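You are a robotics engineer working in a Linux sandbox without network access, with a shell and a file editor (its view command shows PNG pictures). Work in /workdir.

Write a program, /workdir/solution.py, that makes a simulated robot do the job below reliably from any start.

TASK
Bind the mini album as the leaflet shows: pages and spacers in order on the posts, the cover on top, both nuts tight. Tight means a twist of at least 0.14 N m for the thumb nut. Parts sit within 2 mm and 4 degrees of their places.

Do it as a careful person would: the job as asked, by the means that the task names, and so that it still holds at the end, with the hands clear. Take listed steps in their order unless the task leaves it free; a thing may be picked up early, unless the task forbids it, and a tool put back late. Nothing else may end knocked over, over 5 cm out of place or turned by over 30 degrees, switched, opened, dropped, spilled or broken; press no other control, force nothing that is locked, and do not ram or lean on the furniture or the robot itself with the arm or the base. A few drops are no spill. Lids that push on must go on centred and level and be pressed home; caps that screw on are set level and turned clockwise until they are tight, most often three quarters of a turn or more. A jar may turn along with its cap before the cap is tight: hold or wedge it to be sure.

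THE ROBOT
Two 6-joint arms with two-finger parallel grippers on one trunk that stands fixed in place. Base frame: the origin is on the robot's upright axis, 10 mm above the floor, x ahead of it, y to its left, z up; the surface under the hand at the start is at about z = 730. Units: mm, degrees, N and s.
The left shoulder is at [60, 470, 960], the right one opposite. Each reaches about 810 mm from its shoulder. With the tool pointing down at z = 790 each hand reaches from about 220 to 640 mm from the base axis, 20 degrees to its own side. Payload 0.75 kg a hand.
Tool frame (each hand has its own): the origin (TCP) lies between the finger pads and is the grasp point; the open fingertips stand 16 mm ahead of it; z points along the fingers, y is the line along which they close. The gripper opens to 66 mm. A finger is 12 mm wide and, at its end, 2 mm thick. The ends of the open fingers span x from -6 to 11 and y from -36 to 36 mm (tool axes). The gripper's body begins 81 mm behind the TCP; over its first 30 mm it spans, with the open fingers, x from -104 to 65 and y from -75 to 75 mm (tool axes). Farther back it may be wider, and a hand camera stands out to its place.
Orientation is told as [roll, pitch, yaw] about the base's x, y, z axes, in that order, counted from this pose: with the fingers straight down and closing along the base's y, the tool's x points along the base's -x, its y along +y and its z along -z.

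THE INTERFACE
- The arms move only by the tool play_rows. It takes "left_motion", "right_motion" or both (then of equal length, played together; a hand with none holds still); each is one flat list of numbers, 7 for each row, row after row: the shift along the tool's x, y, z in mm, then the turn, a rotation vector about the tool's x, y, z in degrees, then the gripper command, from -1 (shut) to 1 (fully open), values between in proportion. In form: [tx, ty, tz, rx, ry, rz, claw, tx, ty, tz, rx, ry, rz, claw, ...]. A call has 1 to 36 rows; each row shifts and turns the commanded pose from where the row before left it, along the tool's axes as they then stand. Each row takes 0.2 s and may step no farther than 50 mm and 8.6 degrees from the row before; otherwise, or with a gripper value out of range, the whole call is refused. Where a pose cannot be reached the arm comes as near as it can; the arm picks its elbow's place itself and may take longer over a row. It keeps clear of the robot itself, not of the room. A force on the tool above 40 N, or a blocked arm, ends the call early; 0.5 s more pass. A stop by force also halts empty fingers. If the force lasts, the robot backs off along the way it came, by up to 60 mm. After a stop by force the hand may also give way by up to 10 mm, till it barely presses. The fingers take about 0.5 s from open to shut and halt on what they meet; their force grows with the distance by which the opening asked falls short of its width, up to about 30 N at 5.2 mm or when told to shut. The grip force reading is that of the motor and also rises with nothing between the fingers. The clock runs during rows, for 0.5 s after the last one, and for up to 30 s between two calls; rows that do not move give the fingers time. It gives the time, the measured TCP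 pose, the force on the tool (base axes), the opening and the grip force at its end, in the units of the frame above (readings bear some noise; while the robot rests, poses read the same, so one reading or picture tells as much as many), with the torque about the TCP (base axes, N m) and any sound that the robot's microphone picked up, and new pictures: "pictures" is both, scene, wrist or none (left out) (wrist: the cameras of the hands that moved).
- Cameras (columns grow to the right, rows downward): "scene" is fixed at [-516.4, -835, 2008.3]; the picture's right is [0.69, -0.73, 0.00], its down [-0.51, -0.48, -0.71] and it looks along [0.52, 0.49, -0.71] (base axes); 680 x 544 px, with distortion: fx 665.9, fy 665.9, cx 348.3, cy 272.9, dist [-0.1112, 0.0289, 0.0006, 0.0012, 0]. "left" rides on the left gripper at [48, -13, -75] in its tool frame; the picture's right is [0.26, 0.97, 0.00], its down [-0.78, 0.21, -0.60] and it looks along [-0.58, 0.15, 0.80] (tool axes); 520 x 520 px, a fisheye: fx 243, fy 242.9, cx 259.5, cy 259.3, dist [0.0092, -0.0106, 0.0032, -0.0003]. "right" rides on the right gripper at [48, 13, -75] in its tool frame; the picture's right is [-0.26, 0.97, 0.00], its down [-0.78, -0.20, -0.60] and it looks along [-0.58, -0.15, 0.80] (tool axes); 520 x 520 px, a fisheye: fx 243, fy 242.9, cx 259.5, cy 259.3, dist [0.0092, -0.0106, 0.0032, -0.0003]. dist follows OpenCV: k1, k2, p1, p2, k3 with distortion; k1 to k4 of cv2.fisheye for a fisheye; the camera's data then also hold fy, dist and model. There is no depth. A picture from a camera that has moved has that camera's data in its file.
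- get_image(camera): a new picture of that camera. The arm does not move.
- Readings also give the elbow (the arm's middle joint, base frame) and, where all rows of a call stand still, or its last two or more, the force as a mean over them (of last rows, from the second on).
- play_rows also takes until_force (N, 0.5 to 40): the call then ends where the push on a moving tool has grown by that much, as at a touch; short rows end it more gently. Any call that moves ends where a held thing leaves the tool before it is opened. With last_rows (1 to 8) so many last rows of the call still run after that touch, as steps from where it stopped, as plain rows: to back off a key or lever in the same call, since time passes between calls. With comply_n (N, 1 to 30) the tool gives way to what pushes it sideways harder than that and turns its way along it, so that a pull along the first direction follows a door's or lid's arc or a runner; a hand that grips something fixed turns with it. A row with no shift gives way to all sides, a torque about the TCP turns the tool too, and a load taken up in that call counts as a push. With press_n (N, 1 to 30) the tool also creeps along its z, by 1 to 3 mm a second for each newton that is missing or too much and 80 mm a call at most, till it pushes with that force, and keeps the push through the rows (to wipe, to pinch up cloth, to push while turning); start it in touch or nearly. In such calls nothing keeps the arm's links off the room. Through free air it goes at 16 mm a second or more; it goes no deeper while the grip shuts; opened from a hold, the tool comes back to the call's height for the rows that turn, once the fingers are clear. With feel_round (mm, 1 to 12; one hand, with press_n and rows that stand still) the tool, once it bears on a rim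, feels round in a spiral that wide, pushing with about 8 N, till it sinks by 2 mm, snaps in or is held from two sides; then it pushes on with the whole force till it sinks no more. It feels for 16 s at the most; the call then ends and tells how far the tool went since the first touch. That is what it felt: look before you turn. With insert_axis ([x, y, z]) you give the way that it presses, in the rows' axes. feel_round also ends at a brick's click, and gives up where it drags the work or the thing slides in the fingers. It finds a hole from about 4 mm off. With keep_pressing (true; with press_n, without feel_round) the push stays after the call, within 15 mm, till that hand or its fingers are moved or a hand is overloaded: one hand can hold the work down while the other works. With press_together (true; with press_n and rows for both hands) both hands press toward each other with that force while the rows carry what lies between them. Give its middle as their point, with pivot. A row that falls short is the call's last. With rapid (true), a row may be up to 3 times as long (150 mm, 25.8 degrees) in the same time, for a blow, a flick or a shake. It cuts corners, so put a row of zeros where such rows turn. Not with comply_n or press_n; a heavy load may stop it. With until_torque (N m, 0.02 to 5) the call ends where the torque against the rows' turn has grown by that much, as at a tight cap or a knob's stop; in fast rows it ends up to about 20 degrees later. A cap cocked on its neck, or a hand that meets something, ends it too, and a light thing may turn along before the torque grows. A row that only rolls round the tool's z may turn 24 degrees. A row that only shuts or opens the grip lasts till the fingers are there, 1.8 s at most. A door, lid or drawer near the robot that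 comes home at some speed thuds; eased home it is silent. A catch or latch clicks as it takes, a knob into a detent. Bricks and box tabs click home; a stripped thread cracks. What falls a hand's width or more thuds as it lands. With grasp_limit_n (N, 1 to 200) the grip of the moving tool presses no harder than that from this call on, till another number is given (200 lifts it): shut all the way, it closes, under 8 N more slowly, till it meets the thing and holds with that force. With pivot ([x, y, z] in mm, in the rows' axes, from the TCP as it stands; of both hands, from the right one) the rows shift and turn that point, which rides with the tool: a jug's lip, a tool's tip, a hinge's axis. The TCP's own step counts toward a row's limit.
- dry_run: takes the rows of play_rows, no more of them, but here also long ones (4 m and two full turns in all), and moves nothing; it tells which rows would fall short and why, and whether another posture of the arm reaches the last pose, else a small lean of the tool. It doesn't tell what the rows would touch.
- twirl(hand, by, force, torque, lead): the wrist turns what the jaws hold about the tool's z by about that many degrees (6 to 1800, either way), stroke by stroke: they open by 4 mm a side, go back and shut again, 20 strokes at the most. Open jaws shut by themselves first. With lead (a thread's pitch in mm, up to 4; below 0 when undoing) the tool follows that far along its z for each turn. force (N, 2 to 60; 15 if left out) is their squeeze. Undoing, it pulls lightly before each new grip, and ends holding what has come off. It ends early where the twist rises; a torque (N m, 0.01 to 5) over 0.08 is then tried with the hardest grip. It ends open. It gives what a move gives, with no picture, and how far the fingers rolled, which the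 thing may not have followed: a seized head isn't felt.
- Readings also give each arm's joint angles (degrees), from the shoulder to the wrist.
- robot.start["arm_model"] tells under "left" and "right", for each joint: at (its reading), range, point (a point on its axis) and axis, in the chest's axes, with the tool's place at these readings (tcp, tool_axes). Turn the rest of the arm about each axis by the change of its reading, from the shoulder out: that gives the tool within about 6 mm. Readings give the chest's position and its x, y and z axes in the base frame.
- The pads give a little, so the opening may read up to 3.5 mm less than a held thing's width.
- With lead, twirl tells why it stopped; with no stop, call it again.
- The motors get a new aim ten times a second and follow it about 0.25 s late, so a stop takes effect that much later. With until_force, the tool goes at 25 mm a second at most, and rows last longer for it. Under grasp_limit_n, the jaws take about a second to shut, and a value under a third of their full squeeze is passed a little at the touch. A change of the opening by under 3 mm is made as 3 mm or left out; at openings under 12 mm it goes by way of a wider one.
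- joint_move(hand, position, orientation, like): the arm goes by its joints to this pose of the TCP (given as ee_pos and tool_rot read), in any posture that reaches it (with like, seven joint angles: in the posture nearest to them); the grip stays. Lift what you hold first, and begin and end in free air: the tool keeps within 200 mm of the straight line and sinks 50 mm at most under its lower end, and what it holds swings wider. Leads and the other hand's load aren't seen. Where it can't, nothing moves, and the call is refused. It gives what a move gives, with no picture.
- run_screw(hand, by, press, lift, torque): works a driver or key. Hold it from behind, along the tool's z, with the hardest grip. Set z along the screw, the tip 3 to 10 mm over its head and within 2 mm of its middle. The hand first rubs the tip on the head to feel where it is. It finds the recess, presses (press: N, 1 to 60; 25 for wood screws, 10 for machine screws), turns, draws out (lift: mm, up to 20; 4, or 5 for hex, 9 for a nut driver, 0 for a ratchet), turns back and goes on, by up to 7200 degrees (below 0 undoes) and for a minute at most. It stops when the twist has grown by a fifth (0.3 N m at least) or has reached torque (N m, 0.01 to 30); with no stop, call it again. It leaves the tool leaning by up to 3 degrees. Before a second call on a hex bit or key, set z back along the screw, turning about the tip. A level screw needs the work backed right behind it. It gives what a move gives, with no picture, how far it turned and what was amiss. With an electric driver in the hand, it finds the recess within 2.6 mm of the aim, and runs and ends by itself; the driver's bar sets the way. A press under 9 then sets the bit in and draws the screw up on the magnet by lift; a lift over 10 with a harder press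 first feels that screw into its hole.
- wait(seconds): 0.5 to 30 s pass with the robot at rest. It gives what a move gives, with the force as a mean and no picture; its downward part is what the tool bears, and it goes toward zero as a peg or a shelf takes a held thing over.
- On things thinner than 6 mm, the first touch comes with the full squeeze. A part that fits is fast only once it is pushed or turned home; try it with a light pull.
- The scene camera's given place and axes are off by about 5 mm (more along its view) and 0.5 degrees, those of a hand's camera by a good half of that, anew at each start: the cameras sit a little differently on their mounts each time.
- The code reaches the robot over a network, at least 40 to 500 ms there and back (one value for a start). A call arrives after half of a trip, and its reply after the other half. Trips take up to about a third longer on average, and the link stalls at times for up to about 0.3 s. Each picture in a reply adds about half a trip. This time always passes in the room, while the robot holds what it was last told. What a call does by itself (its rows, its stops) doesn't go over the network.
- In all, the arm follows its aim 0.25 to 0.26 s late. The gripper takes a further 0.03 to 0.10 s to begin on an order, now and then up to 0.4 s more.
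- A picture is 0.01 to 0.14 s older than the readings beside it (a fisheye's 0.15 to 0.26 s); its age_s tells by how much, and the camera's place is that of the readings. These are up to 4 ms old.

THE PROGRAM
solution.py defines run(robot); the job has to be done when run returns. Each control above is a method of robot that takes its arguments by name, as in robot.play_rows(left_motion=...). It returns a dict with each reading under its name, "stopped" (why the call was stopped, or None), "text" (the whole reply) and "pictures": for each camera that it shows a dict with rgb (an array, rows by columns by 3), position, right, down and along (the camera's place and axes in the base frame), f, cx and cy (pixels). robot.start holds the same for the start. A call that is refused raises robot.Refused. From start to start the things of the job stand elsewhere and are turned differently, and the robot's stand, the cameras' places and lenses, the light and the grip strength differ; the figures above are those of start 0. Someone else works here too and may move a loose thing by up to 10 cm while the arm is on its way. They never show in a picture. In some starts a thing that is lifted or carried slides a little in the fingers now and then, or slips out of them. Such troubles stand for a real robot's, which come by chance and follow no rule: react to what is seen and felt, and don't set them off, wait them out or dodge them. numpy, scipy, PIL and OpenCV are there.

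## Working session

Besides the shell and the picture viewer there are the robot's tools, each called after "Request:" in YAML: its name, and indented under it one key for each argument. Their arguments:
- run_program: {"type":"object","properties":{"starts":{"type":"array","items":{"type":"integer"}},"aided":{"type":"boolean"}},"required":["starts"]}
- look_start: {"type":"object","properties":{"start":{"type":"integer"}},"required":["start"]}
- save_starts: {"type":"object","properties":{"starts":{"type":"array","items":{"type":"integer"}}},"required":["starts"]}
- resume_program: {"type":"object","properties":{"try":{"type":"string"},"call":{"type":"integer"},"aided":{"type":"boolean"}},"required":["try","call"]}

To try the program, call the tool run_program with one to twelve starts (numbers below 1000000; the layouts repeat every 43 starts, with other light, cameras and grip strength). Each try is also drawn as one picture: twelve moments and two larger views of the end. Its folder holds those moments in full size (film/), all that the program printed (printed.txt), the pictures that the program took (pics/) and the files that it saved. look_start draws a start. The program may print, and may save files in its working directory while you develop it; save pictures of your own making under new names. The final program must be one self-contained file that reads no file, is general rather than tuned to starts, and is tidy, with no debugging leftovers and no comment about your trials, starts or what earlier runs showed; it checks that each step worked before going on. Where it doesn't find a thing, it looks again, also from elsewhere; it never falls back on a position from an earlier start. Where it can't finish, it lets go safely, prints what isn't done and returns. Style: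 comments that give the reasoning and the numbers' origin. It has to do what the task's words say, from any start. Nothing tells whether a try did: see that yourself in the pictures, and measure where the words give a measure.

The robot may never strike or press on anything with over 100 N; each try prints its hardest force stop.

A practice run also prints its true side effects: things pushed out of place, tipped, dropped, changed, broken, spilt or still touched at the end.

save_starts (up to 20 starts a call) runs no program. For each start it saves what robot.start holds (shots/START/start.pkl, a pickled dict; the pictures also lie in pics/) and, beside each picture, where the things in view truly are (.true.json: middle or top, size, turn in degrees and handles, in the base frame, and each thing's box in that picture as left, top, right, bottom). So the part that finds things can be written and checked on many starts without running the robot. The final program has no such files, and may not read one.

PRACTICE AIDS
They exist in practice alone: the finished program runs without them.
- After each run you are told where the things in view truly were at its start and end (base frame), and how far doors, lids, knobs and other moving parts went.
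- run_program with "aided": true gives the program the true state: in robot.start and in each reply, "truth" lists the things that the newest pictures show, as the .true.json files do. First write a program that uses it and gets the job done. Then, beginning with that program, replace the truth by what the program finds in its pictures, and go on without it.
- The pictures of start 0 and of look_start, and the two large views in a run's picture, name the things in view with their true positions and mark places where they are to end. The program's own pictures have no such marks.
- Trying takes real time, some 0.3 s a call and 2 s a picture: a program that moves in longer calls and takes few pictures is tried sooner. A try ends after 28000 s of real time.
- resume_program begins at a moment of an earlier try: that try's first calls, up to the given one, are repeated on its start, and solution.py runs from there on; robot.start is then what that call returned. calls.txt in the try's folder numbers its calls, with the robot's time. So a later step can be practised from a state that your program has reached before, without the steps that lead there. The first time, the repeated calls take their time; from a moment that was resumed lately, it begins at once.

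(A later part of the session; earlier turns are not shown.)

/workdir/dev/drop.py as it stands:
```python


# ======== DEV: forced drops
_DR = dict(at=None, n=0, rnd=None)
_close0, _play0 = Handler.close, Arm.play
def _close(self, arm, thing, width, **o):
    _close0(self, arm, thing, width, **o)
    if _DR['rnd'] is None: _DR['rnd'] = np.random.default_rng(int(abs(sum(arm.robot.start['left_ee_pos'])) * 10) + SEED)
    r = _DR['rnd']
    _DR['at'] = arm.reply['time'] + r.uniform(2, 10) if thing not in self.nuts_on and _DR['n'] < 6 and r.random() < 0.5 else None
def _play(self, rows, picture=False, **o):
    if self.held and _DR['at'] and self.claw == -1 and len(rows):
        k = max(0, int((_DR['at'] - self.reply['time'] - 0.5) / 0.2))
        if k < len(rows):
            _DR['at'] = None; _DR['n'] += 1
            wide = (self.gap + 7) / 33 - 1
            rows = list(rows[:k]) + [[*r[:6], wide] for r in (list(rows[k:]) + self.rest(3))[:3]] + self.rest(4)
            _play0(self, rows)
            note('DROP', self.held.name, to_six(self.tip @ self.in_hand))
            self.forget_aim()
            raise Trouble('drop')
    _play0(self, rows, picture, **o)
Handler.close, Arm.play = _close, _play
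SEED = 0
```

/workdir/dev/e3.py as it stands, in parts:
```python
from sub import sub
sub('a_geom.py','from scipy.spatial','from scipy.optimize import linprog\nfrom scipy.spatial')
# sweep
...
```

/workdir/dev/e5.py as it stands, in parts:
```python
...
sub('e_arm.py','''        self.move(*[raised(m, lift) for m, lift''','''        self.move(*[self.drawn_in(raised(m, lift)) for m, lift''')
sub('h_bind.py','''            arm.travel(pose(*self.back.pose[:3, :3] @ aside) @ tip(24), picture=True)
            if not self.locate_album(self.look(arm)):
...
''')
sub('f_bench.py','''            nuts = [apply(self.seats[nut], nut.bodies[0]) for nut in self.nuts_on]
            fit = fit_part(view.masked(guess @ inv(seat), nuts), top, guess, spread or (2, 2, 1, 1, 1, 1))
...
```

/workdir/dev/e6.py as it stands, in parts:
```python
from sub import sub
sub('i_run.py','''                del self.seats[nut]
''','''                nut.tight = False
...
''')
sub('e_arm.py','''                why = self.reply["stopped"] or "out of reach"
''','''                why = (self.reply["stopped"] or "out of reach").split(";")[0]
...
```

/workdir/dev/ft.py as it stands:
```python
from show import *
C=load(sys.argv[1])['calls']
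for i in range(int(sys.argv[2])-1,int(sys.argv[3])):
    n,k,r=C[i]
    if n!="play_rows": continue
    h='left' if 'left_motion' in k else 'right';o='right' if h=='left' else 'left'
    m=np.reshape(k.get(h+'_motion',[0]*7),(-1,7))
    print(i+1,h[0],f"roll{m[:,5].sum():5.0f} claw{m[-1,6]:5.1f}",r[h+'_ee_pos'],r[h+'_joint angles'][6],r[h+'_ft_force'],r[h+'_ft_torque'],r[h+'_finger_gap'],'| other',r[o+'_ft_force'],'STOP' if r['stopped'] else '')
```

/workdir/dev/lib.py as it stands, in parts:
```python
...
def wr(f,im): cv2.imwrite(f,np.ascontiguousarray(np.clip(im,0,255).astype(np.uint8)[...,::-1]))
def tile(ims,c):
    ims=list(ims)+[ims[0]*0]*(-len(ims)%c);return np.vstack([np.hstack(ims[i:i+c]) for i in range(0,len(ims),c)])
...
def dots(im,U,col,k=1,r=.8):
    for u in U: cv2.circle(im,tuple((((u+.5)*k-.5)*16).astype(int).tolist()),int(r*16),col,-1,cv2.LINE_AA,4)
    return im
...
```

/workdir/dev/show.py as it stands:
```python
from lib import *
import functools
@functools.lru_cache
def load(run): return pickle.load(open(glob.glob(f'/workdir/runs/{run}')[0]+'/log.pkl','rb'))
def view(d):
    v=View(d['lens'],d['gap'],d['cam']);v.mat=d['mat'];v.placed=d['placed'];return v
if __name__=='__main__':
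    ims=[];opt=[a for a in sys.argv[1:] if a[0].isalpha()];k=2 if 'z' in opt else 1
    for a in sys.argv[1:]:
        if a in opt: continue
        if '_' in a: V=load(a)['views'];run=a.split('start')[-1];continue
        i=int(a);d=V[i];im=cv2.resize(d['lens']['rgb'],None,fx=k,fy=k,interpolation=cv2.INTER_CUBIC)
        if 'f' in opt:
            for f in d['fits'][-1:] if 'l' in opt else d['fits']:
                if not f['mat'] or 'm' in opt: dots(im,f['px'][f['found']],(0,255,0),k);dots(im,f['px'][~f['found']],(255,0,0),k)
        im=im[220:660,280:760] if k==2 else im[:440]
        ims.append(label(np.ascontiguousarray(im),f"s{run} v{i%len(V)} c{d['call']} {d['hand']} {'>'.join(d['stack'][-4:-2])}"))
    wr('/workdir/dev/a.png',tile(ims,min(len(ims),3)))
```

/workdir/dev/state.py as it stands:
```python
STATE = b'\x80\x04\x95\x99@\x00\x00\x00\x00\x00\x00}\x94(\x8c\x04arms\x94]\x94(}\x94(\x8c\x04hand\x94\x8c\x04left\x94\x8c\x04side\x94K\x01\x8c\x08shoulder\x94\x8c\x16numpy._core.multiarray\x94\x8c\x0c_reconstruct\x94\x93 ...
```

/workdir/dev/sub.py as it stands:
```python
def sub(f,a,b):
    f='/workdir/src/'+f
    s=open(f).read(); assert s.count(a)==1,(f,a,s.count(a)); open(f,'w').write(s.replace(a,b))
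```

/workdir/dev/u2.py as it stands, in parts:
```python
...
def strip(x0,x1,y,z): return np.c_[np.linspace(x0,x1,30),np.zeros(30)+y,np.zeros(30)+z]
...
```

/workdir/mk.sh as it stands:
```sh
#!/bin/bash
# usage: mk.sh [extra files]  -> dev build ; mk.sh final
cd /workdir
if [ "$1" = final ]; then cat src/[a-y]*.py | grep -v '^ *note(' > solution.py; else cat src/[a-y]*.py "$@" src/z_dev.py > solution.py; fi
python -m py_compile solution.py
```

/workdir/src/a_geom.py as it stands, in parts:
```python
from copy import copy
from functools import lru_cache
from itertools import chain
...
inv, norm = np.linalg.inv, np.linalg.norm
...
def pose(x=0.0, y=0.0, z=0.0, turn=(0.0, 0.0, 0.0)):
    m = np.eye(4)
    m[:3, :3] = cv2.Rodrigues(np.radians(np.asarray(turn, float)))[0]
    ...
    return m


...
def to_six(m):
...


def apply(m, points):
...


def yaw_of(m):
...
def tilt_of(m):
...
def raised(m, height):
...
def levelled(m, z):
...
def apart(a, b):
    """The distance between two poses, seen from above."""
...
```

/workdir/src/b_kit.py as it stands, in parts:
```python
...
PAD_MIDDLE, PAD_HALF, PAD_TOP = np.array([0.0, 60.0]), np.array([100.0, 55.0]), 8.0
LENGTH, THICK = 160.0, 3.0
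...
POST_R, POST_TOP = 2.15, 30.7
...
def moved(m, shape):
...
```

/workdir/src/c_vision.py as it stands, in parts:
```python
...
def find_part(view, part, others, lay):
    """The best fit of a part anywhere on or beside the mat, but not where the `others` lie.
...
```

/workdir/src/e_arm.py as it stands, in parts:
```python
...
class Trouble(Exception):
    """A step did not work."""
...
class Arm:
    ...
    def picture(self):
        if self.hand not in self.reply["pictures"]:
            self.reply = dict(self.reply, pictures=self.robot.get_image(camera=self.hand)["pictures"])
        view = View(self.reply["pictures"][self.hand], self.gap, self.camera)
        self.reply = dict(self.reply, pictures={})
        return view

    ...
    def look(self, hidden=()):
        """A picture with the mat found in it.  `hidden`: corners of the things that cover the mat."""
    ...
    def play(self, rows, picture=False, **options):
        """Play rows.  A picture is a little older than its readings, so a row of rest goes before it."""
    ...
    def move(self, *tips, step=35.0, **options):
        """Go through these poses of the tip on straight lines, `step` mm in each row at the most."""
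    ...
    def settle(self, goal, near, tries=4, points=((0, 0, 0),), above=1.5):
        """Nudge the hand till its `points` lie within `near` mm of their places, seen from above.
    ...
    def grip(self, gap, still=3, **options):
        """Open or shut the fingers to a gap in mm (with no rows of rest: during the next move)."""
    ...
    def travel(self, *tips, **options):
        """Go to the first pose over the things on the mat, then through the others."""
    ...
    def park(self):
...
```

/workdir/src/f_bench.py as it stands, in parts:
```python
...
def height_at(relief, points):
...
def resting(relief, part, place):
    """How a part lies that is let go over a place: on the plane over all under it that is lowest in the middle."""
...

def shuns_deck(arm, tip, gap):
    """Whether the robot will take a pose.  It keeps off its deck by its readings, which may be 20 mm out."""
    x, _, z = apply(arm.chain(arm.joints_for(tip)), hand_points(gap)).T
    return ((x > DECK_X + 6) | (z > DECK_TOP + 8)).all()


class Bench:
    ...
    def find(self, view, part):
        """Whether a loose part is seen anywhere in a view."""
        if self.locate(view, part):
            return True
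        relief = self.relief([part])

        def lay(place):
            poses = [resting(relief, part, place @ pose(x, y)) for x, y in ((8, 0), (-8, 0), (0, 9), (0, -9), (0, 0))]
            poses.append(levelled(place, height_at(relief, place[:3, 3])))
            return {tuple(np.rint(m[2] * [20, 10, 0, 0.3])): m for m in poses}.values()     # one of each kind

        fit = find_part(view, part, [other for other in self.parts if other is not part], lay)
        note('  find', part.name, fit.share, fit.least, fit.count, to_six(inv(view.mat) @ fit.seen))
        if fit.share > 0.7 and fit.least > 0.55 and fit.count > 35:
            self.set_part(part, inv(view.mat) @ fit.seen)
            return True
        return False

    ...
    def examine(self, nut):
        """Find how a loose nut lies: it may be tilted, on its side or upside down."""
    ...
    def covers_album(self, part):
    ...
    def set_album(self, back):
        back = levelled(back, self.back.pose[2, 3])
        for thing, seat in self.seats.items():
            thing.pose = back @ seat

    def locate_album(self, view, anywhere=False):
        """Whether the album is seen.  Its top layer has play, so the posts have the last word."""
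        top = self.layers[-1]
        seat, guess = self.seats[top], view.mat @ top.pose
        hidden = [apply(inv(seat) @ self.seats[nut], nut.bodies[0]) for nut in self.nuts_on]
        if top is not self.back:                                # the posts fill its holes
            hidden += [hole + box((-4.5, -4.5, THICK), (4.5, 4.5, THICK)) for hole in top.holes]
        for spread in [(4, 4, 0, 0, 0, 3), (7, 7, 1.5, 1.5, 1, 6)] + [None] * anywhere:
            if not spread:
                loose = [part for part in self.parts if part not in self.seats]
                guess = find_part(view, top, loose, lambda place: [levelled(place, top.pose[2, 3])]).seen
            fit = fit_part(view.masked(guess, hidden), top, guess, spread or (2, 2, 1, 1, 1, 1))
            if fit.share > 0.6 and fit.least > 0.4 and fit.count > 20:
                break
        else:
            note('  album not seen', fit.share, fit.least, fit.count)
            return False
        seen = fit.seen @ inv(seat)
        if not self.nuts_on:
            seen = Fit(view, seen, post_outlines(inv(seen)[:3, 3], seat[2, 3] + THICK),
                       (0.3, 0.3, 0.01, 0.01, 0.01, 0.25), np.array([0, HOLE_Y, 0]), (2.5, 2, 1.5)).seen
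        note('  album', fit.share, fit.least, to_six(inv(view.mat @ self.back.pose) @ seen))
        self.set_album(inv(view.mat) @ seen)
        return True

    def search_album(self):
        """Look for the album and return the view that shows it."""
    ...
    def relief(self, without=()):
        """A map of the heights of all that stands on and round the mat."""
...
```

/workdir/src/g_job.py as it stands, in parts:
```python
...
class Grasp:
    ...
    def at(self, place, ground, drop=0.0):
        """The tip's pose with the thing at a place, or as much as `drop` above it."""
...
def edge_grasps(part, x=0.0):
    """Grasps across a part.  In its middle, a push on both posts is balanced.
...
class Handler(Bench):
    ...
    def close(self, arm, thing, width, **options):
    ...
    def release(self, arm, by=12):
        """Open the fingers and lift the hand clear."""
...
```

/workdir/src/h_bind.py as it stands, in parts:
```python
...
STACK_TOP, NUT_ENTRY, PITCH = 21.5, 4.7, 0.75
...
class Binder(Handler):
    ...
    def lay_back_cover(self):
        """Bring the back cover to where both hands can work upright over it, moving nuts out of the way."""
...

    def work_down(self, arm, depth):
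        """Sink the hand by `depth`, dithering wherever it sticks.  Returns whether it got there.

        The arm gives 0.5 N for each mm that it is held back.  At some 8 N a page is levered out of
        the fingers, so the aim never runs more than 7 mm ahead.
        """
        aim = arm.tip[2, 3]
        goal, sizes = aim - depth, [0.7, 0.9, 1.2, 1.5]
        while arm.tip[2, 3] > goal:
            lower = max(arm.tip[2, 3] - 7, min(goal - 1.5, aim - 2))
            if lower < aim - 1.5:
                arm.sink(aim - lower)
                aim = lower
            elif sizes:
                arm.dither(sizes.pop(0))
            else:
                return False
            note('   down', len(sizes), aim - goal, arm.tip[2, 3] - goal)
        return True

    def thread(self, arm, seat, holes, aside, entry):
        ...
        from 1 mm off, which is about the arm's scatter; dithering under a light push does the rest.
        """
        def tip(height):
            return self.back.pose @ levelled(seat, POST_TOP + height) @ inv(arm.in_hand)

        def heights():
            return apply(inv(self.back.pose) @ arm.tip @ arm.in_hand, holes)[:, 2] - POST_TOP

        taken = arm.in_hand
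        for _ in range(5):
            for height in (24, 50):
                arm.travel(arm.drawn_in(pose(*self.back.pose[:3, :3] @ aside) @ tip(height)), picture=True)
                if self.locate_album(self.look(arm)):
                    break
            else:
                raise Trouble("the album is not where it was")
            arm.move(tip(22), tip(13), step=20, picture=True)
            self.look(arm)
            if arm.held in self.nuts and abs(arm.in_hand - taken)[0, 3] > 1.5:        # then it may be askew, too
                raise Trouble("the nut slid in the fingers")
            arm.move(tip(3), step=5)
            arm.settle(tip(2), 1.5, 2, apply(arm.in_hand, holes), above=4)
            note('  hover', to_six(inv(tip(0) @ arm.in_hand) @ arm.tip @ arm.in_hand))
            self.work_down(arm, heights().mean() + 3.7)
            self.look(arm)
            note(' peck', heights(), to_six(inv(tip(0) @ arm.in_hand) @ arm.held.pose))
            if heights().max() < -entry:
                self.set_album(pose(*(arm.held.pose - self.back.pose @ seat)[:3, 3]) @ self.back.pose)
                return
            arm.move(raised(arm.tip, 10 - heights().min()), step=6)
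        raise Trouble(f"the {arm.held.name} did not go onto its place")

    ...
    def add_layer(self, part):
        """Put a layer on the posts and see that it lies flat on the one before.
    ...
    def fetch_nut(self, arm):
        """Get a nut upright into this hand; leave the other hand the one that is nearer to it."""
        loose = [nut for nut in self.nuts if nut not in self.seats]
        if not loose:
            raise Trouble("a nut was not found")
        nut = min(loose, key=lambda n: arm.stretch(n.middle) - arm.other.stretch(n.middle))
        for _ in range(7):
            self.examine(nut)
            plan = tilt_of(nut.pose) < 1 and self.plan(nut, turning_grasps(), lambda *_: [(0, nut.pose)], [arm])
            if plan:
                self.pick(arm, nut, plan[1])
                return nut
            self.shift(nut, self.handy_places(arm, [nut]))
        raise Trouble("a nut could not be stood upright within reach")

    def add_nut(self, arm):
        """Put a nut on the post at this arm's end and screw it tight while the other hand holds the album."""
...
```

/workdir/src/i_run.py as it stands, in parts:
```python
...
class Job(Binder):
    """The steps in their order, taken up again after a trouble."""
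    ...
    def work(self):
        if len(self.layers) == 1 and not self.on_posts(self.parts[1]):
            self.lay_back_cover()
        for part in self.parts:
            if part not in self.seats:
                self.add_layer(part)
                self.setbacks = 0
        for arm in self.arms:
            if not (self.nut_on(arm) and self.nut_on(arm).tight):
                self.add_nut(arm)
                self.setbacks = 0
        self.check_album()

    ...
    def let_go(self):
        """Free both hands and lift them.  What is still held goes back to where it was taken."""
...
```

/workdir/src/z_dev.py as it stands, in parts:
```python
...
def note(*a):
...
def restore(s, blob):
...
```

```bash
cd /workdir; awk -F'[c ]' '$2>=155 && $2<=176' runs/042_start22/notes.txt | cut -c1-170; cd dev; python show.py 042_start22 66 68 70 73 75 97 f l
```

```text
[c158 v66]   examine 3 [-205.08  -32.1     6.59] [ 0.05 -0.03  1.  ] 1.46
[c158 v66]   plan thumb nut 0.72 ('left', array([-204.13,  -31.81,    3.  ,    0.  ,    0.  ,   16.87]), array([-205.08,  -32.1 ,    0.  ,    0.  ,    0.  ,   36.87]))
[c159 v67]   nut 1.40 [-204.78  -32.59    7.  ] [ 0.3  -0.49 -0.  ]
[c160 v68]   nut 1.34 [-204.78  -32.32    7.  ] [ 0.01  0.27 -0.  ]
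[c164 v68]   at [ 1.31 -0.42 -0.01 -0.01 -0.26  0.04]
[c165 v69]   nut 1.28 [-2.93  0.1   4.01] [-0.67  0.1   0.  ]
[c166 v69] # thread
[c167 v70]   nut 1.19 [-2.87  0.33  4.01] [ 0.06  0.33 -0.  ]
[c167 v70]   album 0.95 0.92 [ 0.29 -0.43  0.14 -0.   -0.01  0.05]
[c168 v71]   nut 1.22 [-2.9   0.16  4.01] [-0.03  0.16 -0.  ]
[c169 v71]   hover [ 0.18 -0.06  3.36  0.07 -0.16 -0.26]
[c170 v71]    down 4 0.06 2.57
[c171 v71]    down 4 -1.94 2.23
[c172 v71]    down 4 -3.94 -1.78
[c173 v72]   nut 1.11 [-2.76  0.12  4.01] [ 0.13  0.12 -0.  ]
[c173 v72]  peck [-2.12] [ 1.   -0.8  -2.12 -0.15 -0.33 -0.34]
[c175 v73]   nut 1.05 [-2.14 -0.01  4.01] [ 0.63 -0.01 -0.  ]
[c175 v73]   album not seen 0.60 0.36 52.62
[c176 v74]   nut 1.05 [-2.09 -0.09  4.01] [ 0.05 -0.09 -0.  ]
[c176 v74]   album not seen 0.40 0.38 32.92
[c176 v74] TROUBLE the album is not where it was ['run', 'work', 'g', 'add_nut', 'g', 'thread']
```

View /workdir/dev/a.png

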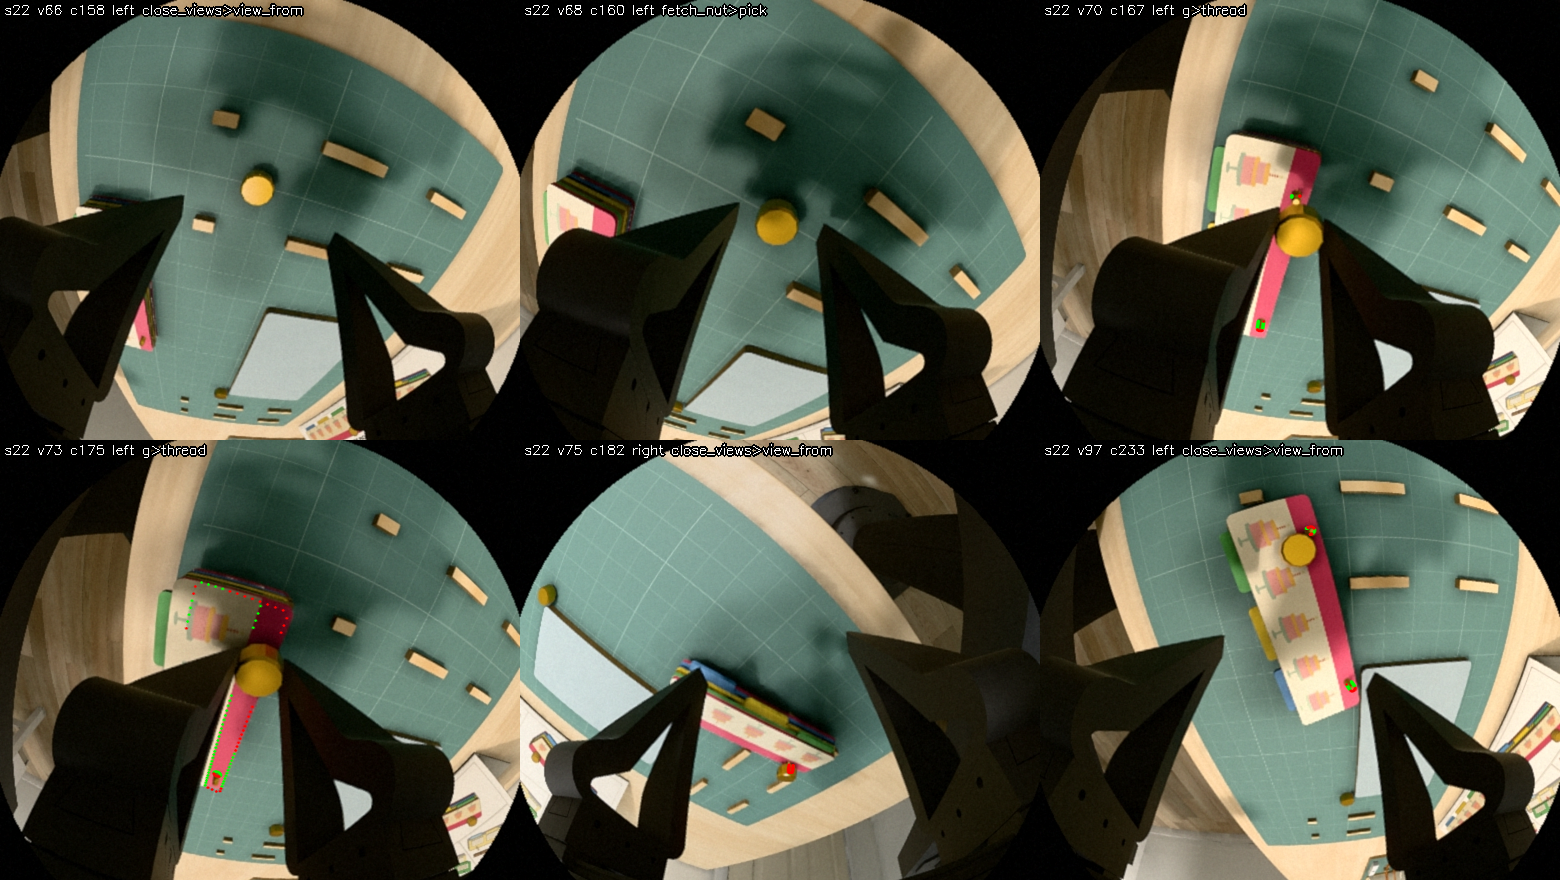

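```bash
cd /workdir/dev; python show.py 042_start22 71 72 f m; python ft.py 042_start22 168 175 | cut -c1-110; cat > m2.py <<'EOF'
from show import *
import collections
D=collections.defaultdict(list)
for run in sorted(glob.glob('/workdir/runs/04[12]*')):
    L=load(run.split('/')[-1]);V=L['views']
    for i,d in enumerate(V):
        if d['mat'] is None or i<2 or V[i-1]['hand']!=d['hand']: continue
        tip=inv(d['mat'])@d['cam'];e=tip[:3,3]-d['guess'][:3,3];dq=abs(d['q']-V[i-1]['q']).max()
        if dq<12 and norm(e)>1.8: print(run[-11:],i,d['placed'],e,tip[:3,3].round(),d['stack'][-4:-2],[(round(f['share'],2),f['found'].sum()) for f in d['fits'] if f['mat']])
EOF
python m2.py | cut -c1-170
```

```text
168 l roll   -0 claw -1.0 [309.9, 45.9, 806.1] 2.1 [0.8, -3.1, 2.8] [0.23, 0.11, -0.01] 18.7 | other [7.4, 2.7
169 l roll    0 claw -1.0 [308.6, 45.5, 796.4] 2.0 [2.4, -2.3, 2.4] [0.29, 0.11, -0.01] 18.7 | other [7.5, 2.6
170 l roll    0 claw -1.0 [308.3, 44.9, 791.8] 2.0 [0.7, 0.1, 7.1] [0.33, 0.17, 0.03] 18.7 | other [7.4, 3.0, 
171 l roll    0 claw -1.0 [308.7, 44.5, 791.5] 2.0 [0.4, -1.1, 9.5] [0.37, 0.2, 0.1] 18.7 | other [7.2, 3.2, -
172 l roll    0 claw -1.0 [308.0, 45.4, 787.6] 1.8 [-1.8, 3.5, 7.3] [0.17, 0.14, 0.07] 18.7 | other [7.1, 2.9,
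174 l roll   -0 claw -1.0 [307.8, 45.3, 799.3] 1.8 [0.5, -1.1, -6.5] [-0.17, -0.12, 0.01] 18.5 | other [7.9, 3
175 l roll   -1 claw -1.0 [307.5, 48.3, 812.8] 2.0 [4.8, -8.1, -5.7] [-0.09, -0.07, 0.0] 18.5 | other [7.7, 2.
041_start15 27 True [0.62 0.21 1.76] [ 40. -50.  13.] ['bring_layer', 'pick'] [(np.float64(0.83), np.int64(266))]
041_start15 28 True [-0.81 -0.17 -1.7 ] [ 42. -51.   0.] ['bring_layer', 'pick'] [(np.float64(0.73), np.int64(178))]
041_start22 4 True [ 0.44 -8.92 -0.38] [  28. -141.   -0.] ['carry', 'pick'] [(np.float64(0.39), np.int64(161)), (np.float64(0.88), np.int64(348))]
041_start22 6 True [0.8  1.73 2.84] [ -99. -114.   58.] ['carry', 'put'] [(np.float64(0.94), np.int64(391))]
041_start22 32 True [ 1.05 -2.46 -0.25] [-200.   18.   16.] ['bring_layer', 'pick'] [(np.float64(0.76), np.int64(536))]
041_start22 33 True [1.54 0.99 0.8 ] [-200.   18.    5.] ['bring_layer', 'pick'] [(np.float64(0.83), np.int64(393))]
042_start14 29 True [-0.23 -0.15  2.49] [  67. -124.   27.] ['g', 'thread'] [(np.float64(0.8), np.int64(268))]
042_start14 30 True [-0.12  0.45 -2.32] [ 34. -58.  46.] ['g', 'thread'] [(np.float64(0.84), np.int64(241))]
042_start14 39 True [ 0.11 -0.04  1.92] [  65. -104.   26.] ['g', 'thread'] [(np.float64(0.85), np.int64(163))]
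042_start22 72 True [1.19 0.42 3.36] [-146. -109.   32.] ['g', 'thread'] [(np.float64(0.86), np.int64(512))]
042_start22 73 True [-1.02 -0.35 -3.04] [-150. -108.   54.] ['g', 'thread'] [(np.float64(0.84), np.int64(572))]
042_start22 106 True [0.95 0.17 2.16] [-209.  -26.   31.] ['g', 'thread'] [(np.float64(0.88), np.int64(375))]
```

View /workdir/dev/a.png

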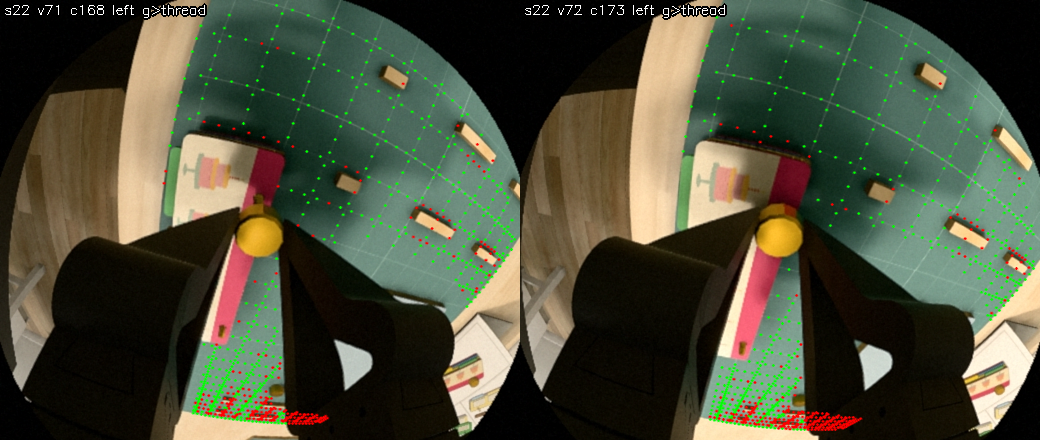

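```bash
cd /workdir/dev && cat > e7.py <<'EOF'
from sub import sub
sub('e_arm.py','''            self.reply = dict(self.reply, pictures=self.robot.get_image(camera=self.hand)["pictures"])
''','''            self.play([], picture=True)
''')
sub('f_bench.py','''        back = levelled(back, self.back.pose[2, 3])
        for thing, seat in self.seats.items():
            thing.pose = back @ seat
''','''        """Shift and turn the album to where a pose of its back cover has it, seen from above."""
        back = levelled(back, 0) @ inv(levelled(self.back.pose, 0)) @ self.back.pose
        for thing, seat in self.seats.items():
            thing.pose = back @ seat
''')
sub('f_bench.py','''        self.set_album(inv(view.mat) @ seen)
        return True
''','''        found = inv(view.mat) @ seen
        if abs(apply(found - self.back.pose, self.back.bodies[0])[:, 2]).max() > 4:      # it is raised or tilted
            if not anywhere:
                return False
            self.back.pose = resting(self.relief(self.seats), self.back, found)
        self.set_album(found)
        return True
''')
sub('h_bind.py','''    def work_down(self''','''    def return_album(self):
        """Slide the album back if it has been moved.  Its layers are loose, so it is hardly lifted."""
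        back, site = self.back, pose(*self.sites[0])
        if apart(back.pose, site) < 25 and tilt_of(back.pose) < 1.5 and abs(yaw_of(back.pose)) < 20:
            return
        widest = next((part for part in self.layers if part.tab == 0), back)
        plan = self.plan(back, edge_grasps(widest), lambda *_: [(0, site)], without=self.seats)
        if not plan:
            return
        arm, grasp, _ = plan
        arm.other.park()
        arm.grip(66, 0)
        arm.travel(raised(back.pose @ grasp.tip, 45), picture=True)
        if not self.locate_album(self.look(arm), anywhere=True):
            raise Trouble("the album is not where it was")
        tip = raised(grasp.at(back.pose, self.relief(self.seats)), 1)
        arm.move(raised(tip, 28), step=8)
        arm.settle(raised(tip, 28), 1.0, above=4)
        arm.move(tip, step=5)
        self.close(arm, back, grasp.width)
        end = site @ inv(back.pose) @ arm.tip
        arm.move(*[raised(m, PAD_TOP + 3 - m[2, 3]) for m in (arm.tip, end)], end, step=8, free=False)
        self.release(arm)
        back.pose = site
        self.set_album(site)
        self.search_album()

    def work_down(self''')
sub('h_bind.py','''        taken = arm.in_hand
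''','''        taken, taken_at = arm.in_hand, arm.taken_at
''')
sub('h_bind.py','''            arm.move(tip(22), tip(13), step=20, picture=True)
''','''            arm.taken_at = taken_at
            arm.move(tip(22), tip(13), step=20, picture=True)
''')
sub('h_bind.py','''            arm.move(raised(arm.tip, 10 - heights().min()), step=6)
        raise''','''            if arm.held in self.nuts:          # if it has caught after all and lifts the album, it goes back here
                arm.taken_at = arm.tip
            arm.move(raised(arm.tip, 10 - heights().min()), step=6)
        arm.taken_at = taken_at
        raise''')
sub('h_bind.py','''            self.examine(nut)
            plan =''','''            self.examine(nut)
            for hole in self.back.holes:
                if apart(nut.pose, self.back.pose @ pose(*hole)) < 4:
                    self.seats[nut] = raised(pose(*hole), POST_TOP - NUT_ENTRY)
                    raise Trouble("a nut taken for loose is on a post")
            plan =''')
sub('i_run.py','''            self.lay_back_cover()
        for part in self.parts:
            if part not in self.seats:
                self.add_layer(part)
''','''            self.lay_back_cover()
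        for part in self.parts:
            if part not in self.seats:
                if not self.covers_album(part):
                    self.return_album()
                self.add_layer(part)
''')
sub('i_run.py','''                self.add_nut(arm)
''','''                self.return_album()
                self.add_nut(arm)
''')
EOF
python e7.py; cd ..; grep -h ' album ' runs/042*/notes.txt runs/041*/notes.txt | grep -v 'not seen\|TROUBLE' | python -c "
import sys,re,numpy as np
A=np.array([[float(x) for x in l.split('[')[2].strip(']\n').split()] for l in sys.stdin]);o=abs(A[:,2])+abs(np.radians(A[:,3]))*25+abs(np.radians(A[:,4]))*80
print(len(A),np.sort(o)[::-1][:25].round(1))"; python - <<'EOF'
import pickle
for s in (14,):
    L=pickle.load(open(f'/workdir/runs/042_start{s}/log.pkl','rb'));print(sorted(L['snaps']))
EOF
grep -E 'LAYER' runs/042_start14/notes.txt | cut -c1-60; cat st.sh
```

```text
306 [19.5 18.3 14.4 13.1 12.8 11.9 11.2 10.8 10.2  7.2  6.   4.7  4.3  3.9
  3.8  3.3  3.2  3.2  2.9  2.5  2.4  2.2  1.5  1.2  1.1]
[10, 19, 25, 31, 36, 43, 49, 56, 64, 75, 79, 85, 105, 110, 115, 135, 146, 152, 158, 167, 176, 181, 187, 218, 249, 253, 279, 284, 290, 316, 329, 333]
[c36 v16] LAYER blue page [-0.82 -0.16 -0.11  0.16 -0.01  0.
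[c56 v23] LAYER first spacer [ 0.09 -2.73  0.02 -0.35 -0.45 
[c79 v33] LAYER yellow page [-0.56  0.47  0.63 -0.13 -0.01  
[c110 v43] LAYER second spacer [-0.1  -3.05  0.18 -0.   -0.0
[c139 v53] LAYER green page [-0.26 -0.21  3.15  6.18 -0.03 -
[c146 v55] LAYER green page [ 0.32 -1.92  0.38 -1.29  0.14 -
[c161 v62] LAYER front cover [-0.4   1.19  0.67  0.65 -0.25 
[c167 v64] LAYER front cover [ 0.21 -0.24  0.56 -0.85 -0.29 
#!/bin/bash
# st.sh run call -> dev/state.py
cd /workdir; python - "$@" <<'P'
import sys,pickle,glob
S=pickle.load(open(glob.glob(f'runs/{sys.argv[1]}')[0]+'/log.pkl','rb'))['snaps'];print(sorted(S))
open('dev/state.py','w').write(f'STATE = {S[int(sys.argv[2])]!r}\n')
P
```

```bash
cd /workdir; grep ' album ' runs/042*/notes.txt runs/041*/notes.txt | grep -v 'not seen\|TROUBLE' | grep -v 042_start22 | python -c "
import sys,re,numpy as np
for l in sys.stdin:
    A=np.array([float(x) for x in l.split('[')[2].strip(']\n').split()]);o=abs(A[2])+abs(np.radians(A[3]))*25+abs(np.radians(A[4]))*80
    if o>2: print(l.strip(),round(o,1))"; ./st.sh 042_start14 167 >/dev/null
cat > dev/exp.py <<'EOF'
def run(robot):
    job = restore(Job(robot), STATE)
    home = job.back.pose[:3, 3].copy()
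    for d in ((0, 75, 0), (0, 0, 0), (-20, 108, 8), (0, 0, 0), (60, 50, 8), (0, 0, 0)):
        job.sites = [home + d]
        try: job.return_album()
        except Trouble as e: note('TROUBLE', e); job.let_go(); job.search_album()
        note('NOW', d, to_six(job.back.pose), home)
EOF
./mk.sh dev/state.py dev/exp.py
```

```text
runs/042_start17/notes.txt:[c296 v107]   album 0.67 0.50 [-1.71  4.12  5.4   2.21 -0.6   0.96] 7.2
runs/042_start17/notes.txt:[c308 v111]   album 0.78 0.61 [-0.92  3.45  4.43  1.91 -0.52  0.5 ] 6.0
runs/042_start17/notes.txt:[c311 v112]   album 0.79 0.62 [-1.43  2.15  3.22  0.57 -0.9   0.37] 4.7
runs/042_start25/notes.txt:[c312 v114]   album 0.64 0.63 [ 0.15 -1.12 -0.36 -1.98  0.94 -0.14] 2.5
runs/042_start4/notes.txt:[c296 v108]   album 0.72 0.71 [ 0.29  0.04  1.65  0.7  -1.4   1.48] 3.9
runs/042_start4/notes.txt:[c304 v110]   album 0.67 0.66 [ 0.02 -1.15  1.09 -0.78 -0.53  1.79] 2.2
runs/041_start15/notes.txt:[c157 v66]   album 0.61 0.49 [ 4.1  -1.62 -0.69 -2.56 -1.79  1.29] 4.3
runs/041_start15/notes.txt:[c314 v120]   album 0.79 0.77 [ 0.04  0.91  0.9  -1.82 -0.5   0.62] 2.4
runs/041_start15/notes.txt:[c319 v121]   album 0.68 0.65 [ 0.14  0.11  1.36 -0.72 -1.49  0.21] 3.8
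runs/041_start15/notes.txt:[c322 v122]   album 0.67 0.65 [-0.16  1.47  1.17 -1.26 -1.1  -0.72] 3.3
runs/041_start15/notes.txt:[c325 v123]   album 0.74 0.72 [-0.24  1.44  1.02 -0.92 -1.05 -0.22] 2.9
runs/041_start15/notes.txt:[c331 v125]   album 0.68 0.66 [-0.61  1.28  1.14 -1.54 -0.96 -0.11] 3.2
runs/041_start15/notes.txt:[c334 v126]   album 0.71 0.69 [-0.3   0.78  1.11 -1.69 -0.94  0.02] 3.2
```

Request:
resume_program:
  try: "042_start14"
  call: 167

```text
start 14: the program ran to its end; ended at 372 s after 33 calls; force stops 0; side effects: none; picture: runs/043_start14/film.png
truly, at the start (base frame, mm): album back cover middle [509.0, 50.0, 779.0], turned -93.0 degrees; album page middle [544.0, -157.0, 767.0], turned -93.0 degrees; spacer strip middle [401.0, 261.0, 765.0], turned -93.0 degrees; album page middle [477.0, 257.0, 767.0], turned -93.0 degrees; spacer strip middle [378.0, -148.0, 765.0], turned -93.0 degrees; album page middle [567.0, 252.0, 765.0], turned -93.0 degrees; album front cover middle [458.0, -152.0, 765.0], turned -93.0 degrees; thumb nut middle [655.0, 52.0, 753.0], turned 110.0 degrees; thumb nut middle [319.0, 225.0, 762.0], turned -143.0 degrees; album project board middle [449.0, 53.0, 755.0], turned -93.0 degrees
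truly, at the end (base frame, mm): album back cover middle [426.0, 7.0, 771.0], turned -93.0 degrees; album page middle [423.0, 7.0, 762.0], turned -93.0 degrees; album page middle [423.0, 7.0, 768.0], turned -93.0 degrees; album page middle [423.0, 7.0, 772.0], turned -93.0 degrees; album front cover middle [426.0, 7.0, 775.0], turned -93.0 degrees; thumb nut middle [655.0, 52.0, 753.0], turned 110.0 degrees; thumb nut middle [319.0, 225.0, 762.0], turned -143.0 degrees; album project board middle [450.0, 53.0, 755.0], turned -93.0 degrees; battery light bar middle [495.0, -535.0, 764.0], turned -93.0 degrees; tree layer middle [542.0, -538.0, 806.0], turned -93.0 degrees; scalloped mount middle [590.0, -540.0, 806.0], turned -93.0 degrees; grass layer middle [641.0, -543.0, 806.0], turned -93.0 degrees; album leaflet middle [808.0, 65.0, 879.0], turned -87.0 degrees; sky layer middle [686.0, -546.0, 806.0], turned -93.0 degrees; light box case middle [555.0, -744.0, 809.0], turned -93.0 degrees
```

```bash
cd /workdir; cut -c1-170 runs/043_start14/notes.txt; cd dev; python show.py 042_start17 107 041_start15 66 121 042_start4 108 f l m
```

```text
[c0 v-1]   plan back cover 11.09 ('right', array([  63.91, -125.36,   -2.5 ,   -0.  ,   -0.  , -179.91]), array([ 66.6 , -46.86,   0.  ,   0.  ,   0.  ,   0.  ]))
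[c1 v0]   album 1.00 0.98 [ 0.6  -0.47  0.4   0.01 -0.1   0.22]
[c12 v1]   album 0.96 0.86 [-2.31 -3.55  0.35 -0.01 -0.06 -0.95]
[c12 v1] NOW (0, 75, 0) [ 64.3  -50.41   0.     0.     0.    -0.95] [  66.6  -121.86    0.  ]
[c12 v1]   plan back cover 10.49 ('right', array([ 61.54, -53.86,  -2.5 ,   0.  ,   0.  , 179.05]), array([  66.6 , -121.86,    0.  ,    0.  ,    0.  ,    0.  ]))
[c13 v2]   album 0.99 0.98 [-0.12 -0.4   0.55  0.02 -0.12  0.31]
[c21 v3]   album 0.97 0.89 [-0.02  4.64  0.32  0.01 -0.03  0.04]
[c21 v3] NOW (0, 0, 0) [  66.59 -117.22    0.      0.      0.      0.04] [  66.6  -121.86    0.  ]
[c21 v3]   plan back cover 17.68 ('left', array([  69.26, -120.72,   -2.12,    0.  ,   -8.  ,    0.04]), array([ 46.6 , -13.86,   8.  ,   0.  ,   0.  ,   0.  ]))
[c23 v4]   album 0.99 0.94 [-0.08  0.26  0.71  0.02 -0.02 -0.01]
[c33 v5]   album 0.92 0.88 [ 0.05 -7.26 -6.52  0.12  0.1   0.34]
[c33 v5] NOW (-20, 108, 8) [ 46.65 -21.12   4.     9.46   0.03   0.34] [  66.6  -121.86    0.  ]
[c33 v5]   plan back cover inf None
[c33 v5] NOW (0, 0, 0) [ 46.65 -21.12   4.     9.46   0.03   0.34] [  66.6  -121.86    0.  ]
[c33 v5]   plan back cover inf None
[c33 v5] NOW (60, 50, 8) [ 46.65 -21.12   4.     9.46   0.03   0.34] [  66.6  -121.86    0.  ]
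[c33 v5]   plan back cover inf None
[c33 v5] NOW (0, 0, 0) [ 46.65 -21.12   4.     9.46   0.03   0.34] [  66.6  -121.86    0.  ]
[c33 v5] cpu 0.82
```

View /workdir/dev/a.png

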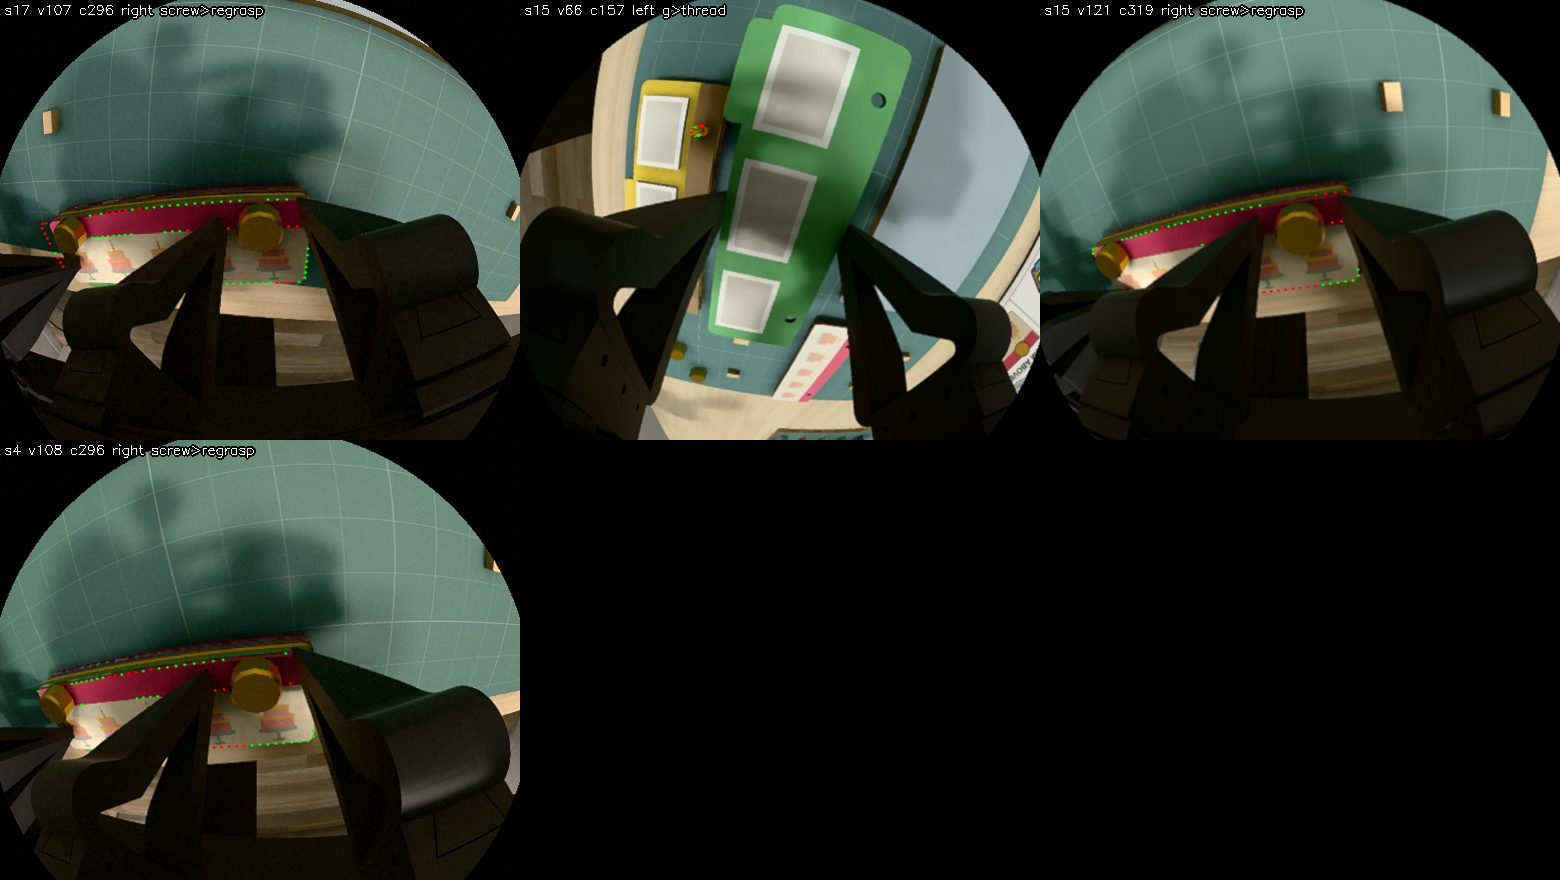

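```bash
cd /workdir/dev; cat > m3.py <<'EOF'
from show import *
ims=[]
for run,I in (('042_start17',range(103,114)),('041_start15',range(118,124))):
    L=load(run);V=L['views']
    for i in I:
        d=V[i];tip=inv(d['mat'])@d['cam'];r=L['calls'][d['call']-1][2];h=d['hand']
        print(run,i,d['placed'],to_six(inv(d['guess'])@tip),tip[:3,3].round(1),tip[2,:2]*57.3,r.get(h+'_ee_pos'),[(round(float(f['share']),2),int(f['found'].sum())) for f in d['fits'] if f['mat']])
        if i in (106,107,121):
            im=d['lens']['rgb'].copy()
            for f in [f for f in d['fits'] if f['mat']][-1:]: dots(im,f['px'][f['found']],(0,255,0));dots(im,f['px'][~f['found']],(255,0,0))
            ims.append(im[:440])
wr('a.png',tile(ims,3))
EOF
python m3.py
```

```text
042_start17 103 True [-0.08  0.53  0.05 -0.06 -0.09 -0.  ] [ -37.6 -108.2   55.6] [-0.24  0.37] [386.9, -72.5, 829.5] [(0.95, 400)]
042_start17 104 True [ 0.21 -0.08  0.21 -0.05 -0.    0.17] [ -40.  -106.3   44.2] [-0.12  0.08] [389.0, -70.7, 818.0] [(0.93, 360)]
042_start17 105 True [-0.03  0.14 -0.31  0.1  -0.   -0.01] [ -38.9 -104.6   28.5] [0.2  0.14] None [(0.88, 330)]
042_start17 106 True [ 0.07 -0.46  0.09  0.47  0.06  0.42] [-146.  -151.5   51.6] [42.51  0.07] [362.7, 63.8, 818.9] [(0.87, 255)]
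042_start17 107 True [ 0.31  0.3   0.11  0.22  0.03 -1.11] [ -37.  -104.1   28. ] [0.6  0.14] [390.5, -74.3, 801.9] [(0.94, 277)]
042_start17 108 True [-0.26 -0.3   0.11 -0.13 -0.03 -0.01] [ -37.7 -105.1   27.5] [ 0.64 -0.01] [389.4, -73.7, 801.2] [(0.92, 272)]
042_start17 109 True [-0.42 -0.48 -0.04 -0.09  0.15  0.16] [ -37.3 -105.    27.1] [0.57 0.11] [389.2, -74.7, 800.9] [(0.94, 277)]
042_start17 110 True [ 0.54  0.14  0.03  0.01 -0.21  0.64] [ -36.7 -105.8   27. ] [0.9  0.15] [388.8, -74.9, 800.8] [(0.93, 271)]
042_start17 111 True [-0.13  0.36 -0.1   0.11  0.1  -0.62] [ -36.4 -104.7   26.9] [0.71 0.2 ] [389.6, -75.0, 800.8] [(0.94, 271)]
042_start17 112 True [-0.11  0.14  0.08  0.07  0.06 -0.3 ] [ -36.2 -105.1   26.9] [0.77 0.27] [389.0, -75.0, 800.7] [(0.94, 274)]
042_start17 113 True [ 0.15 -0.32 -0.03 -0.09 -0.04  0.23] [ -36.1 -104.5   26.8] [0.63 0.35] [389.6, -75.6, 800.7] [(0.93, 271)]
041_start15 118 True [-0.15 -0.07 -0.1   0.03 -0.03 -0.02] [ 119.1 -105.    27.1] [-0.23 -0.1 ] None [(0.87, 508)]
041_start15 119 True [ 0.02  0.03 -0.24  0.19 -0.01  0.21] [   0.7 -129.    50.2] [42.44 -0.29] [338.8, 66.8, 810.1] [(0.96, 213)]
041_start15 120 True [ 0.32  0.13  0.12 -0.04  0.1  -1.31] [ 118.8 -101.7   28.1] [ 0.03 -0.06] [381.5, -56.4, 788.4] [(0.94, 276)]
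041_start15 121 True [ 0.22 -0.2  -0.08 -0.02 -0.01  0.35] [ 119.  -106.4   25.7] [0.53 0.41] [377.1, -57.5, 785.8] [(0.94, 250)]
041_start15 122 True [ 0.01  0.01  0.08 -0.01  0.01  0.09] [ 119.1 -107.    25.5] [0.59 0.54] [376.4, -57.7, 785.5] [(0.91, 245)]
041_start15 123 True [ 0.1  -0.12  0.16  0.01 -0.07  0.11] [ 118.9 -107.7   25.7] [0.77 0.56] [375.9, -57.8, 785.7] [(0.92, 248)]
```

View /workdir/dev/a.png

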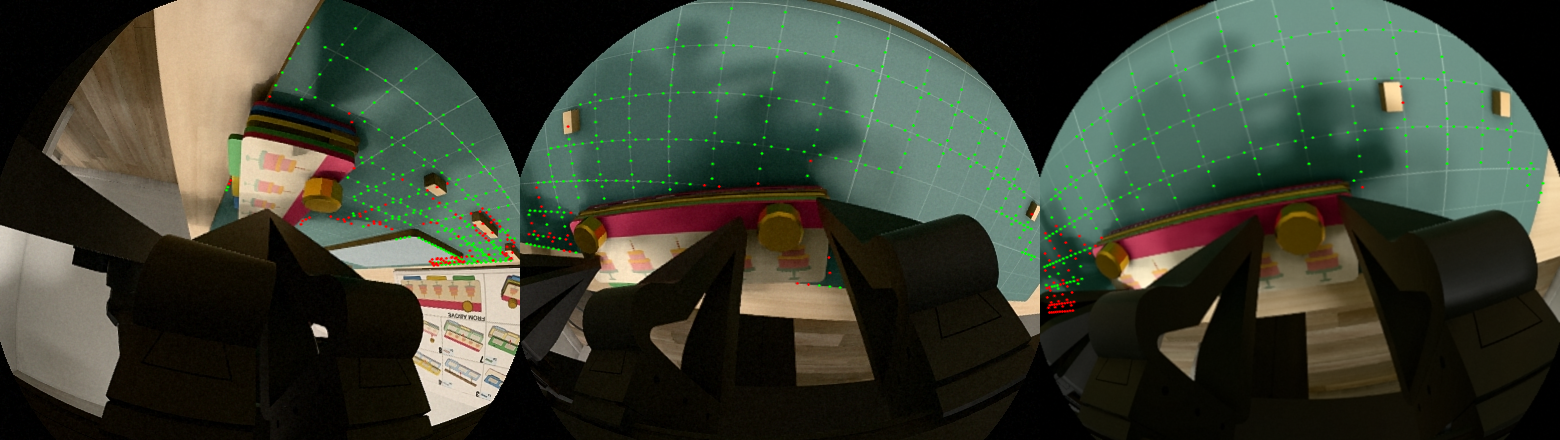

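```bash
cd /workdir/dev && cat > e8.py <<'EOF'
from sub import sub
sub('f_bench.py','''        relief = self.relief([part])

        def lay(place):
            poses = [resting(relief, part, place @ pose(x, y)) for x, y in ((8, 0), (-8, 0), (0, 9), (0, -9), (0, 0))]
            poses.append(levelled(place, height_at(relief, place[:3, 3])))
            return {tuple(np.rint(m[2] * [20, 10, 0, 0.3])): m for m in poses}.values()     # one of each kind

        fit = find_part(view, part, [other for other in self.parts if other is not part], lay)
''','''        others = [other for other in self.parts if other is not part]
        fit = find_part(view, part, others, partial(ways_to_lie, self.relief([part]), part))
''')
sub('f_bench.py','''def shuns_deck''','''def ways_to_lie(relief, part, place):
    """The poses in which a part may lie at about a place, one of each kind."""
    poses = [resting(relief, part, place @ pose(x, y)) for x, y in ((8, 0), (-8, 0), (0, 9), (0, -9), (0, 0))]
    poses.append(levelled(place, height_at(relief, place[:3, 3])))
    return {tuple(np.rint(m[2] * [20, 10, 0, 0.3])): m for m in poses}.values()


def shuns_deck''')
sub('a_geom.py','import lru_cache','import lru_cache, partial')
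sub('f_bench.py','''        found = inv(view.mat) @ seen
        if abs(apply(found - self.back.pose, self.back.bodies[0])[:, 2]).max() > 4:      # it is raised or tilted
            if not anywhere:
                return False
            self.back.pose = resting(self.relief(self.seats), self.back, found)
''','''        found = inv(view.mat) @ seen

        def rise(back):
            return abs(apply(found - back, self.back.bodies[0])[:, 2]).max()

        if anywhere:
            self.back.pose = min(ways_to_lie(self.relief(self.parts + self.nuts), self.back, found), key=rise)
        elif rise(self.back.pose) > 4:
            return False
''')
sub('h_bind.py','''        widest = next((part for part in self.layers if part.tab == 0), back)
        plan = self.plan(back, edge_grasps(widest), lambda''','''        grasps = edge_grasps(next((part for part in self.layers if part.tab == 0), back))
        for grasp in grasps:
            grasp.give += THICK * min(len(self.layers) - 1, 3)
        plan = self.plan(back, grasps, lambda''')
EOF
python e8.py; cd ..; ./mk.sh dev/drop.py; cd dev;  python sim.py 1 2 | cut -c1-220
```

```text
 1 ok bac:r16 blu:r0 fir:r0 yel:l0 sec:l0 gre:l8 fro:r0 thu:l30 ->0 thu:l0 thu:r0 c243 p87 3s
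 2 ok bac:r16 blu:r0 fir:r0 yel:l0 sec:l0 gre:l0 fro:r0 thu:l0 thu:r0 c227 p80 2s
```

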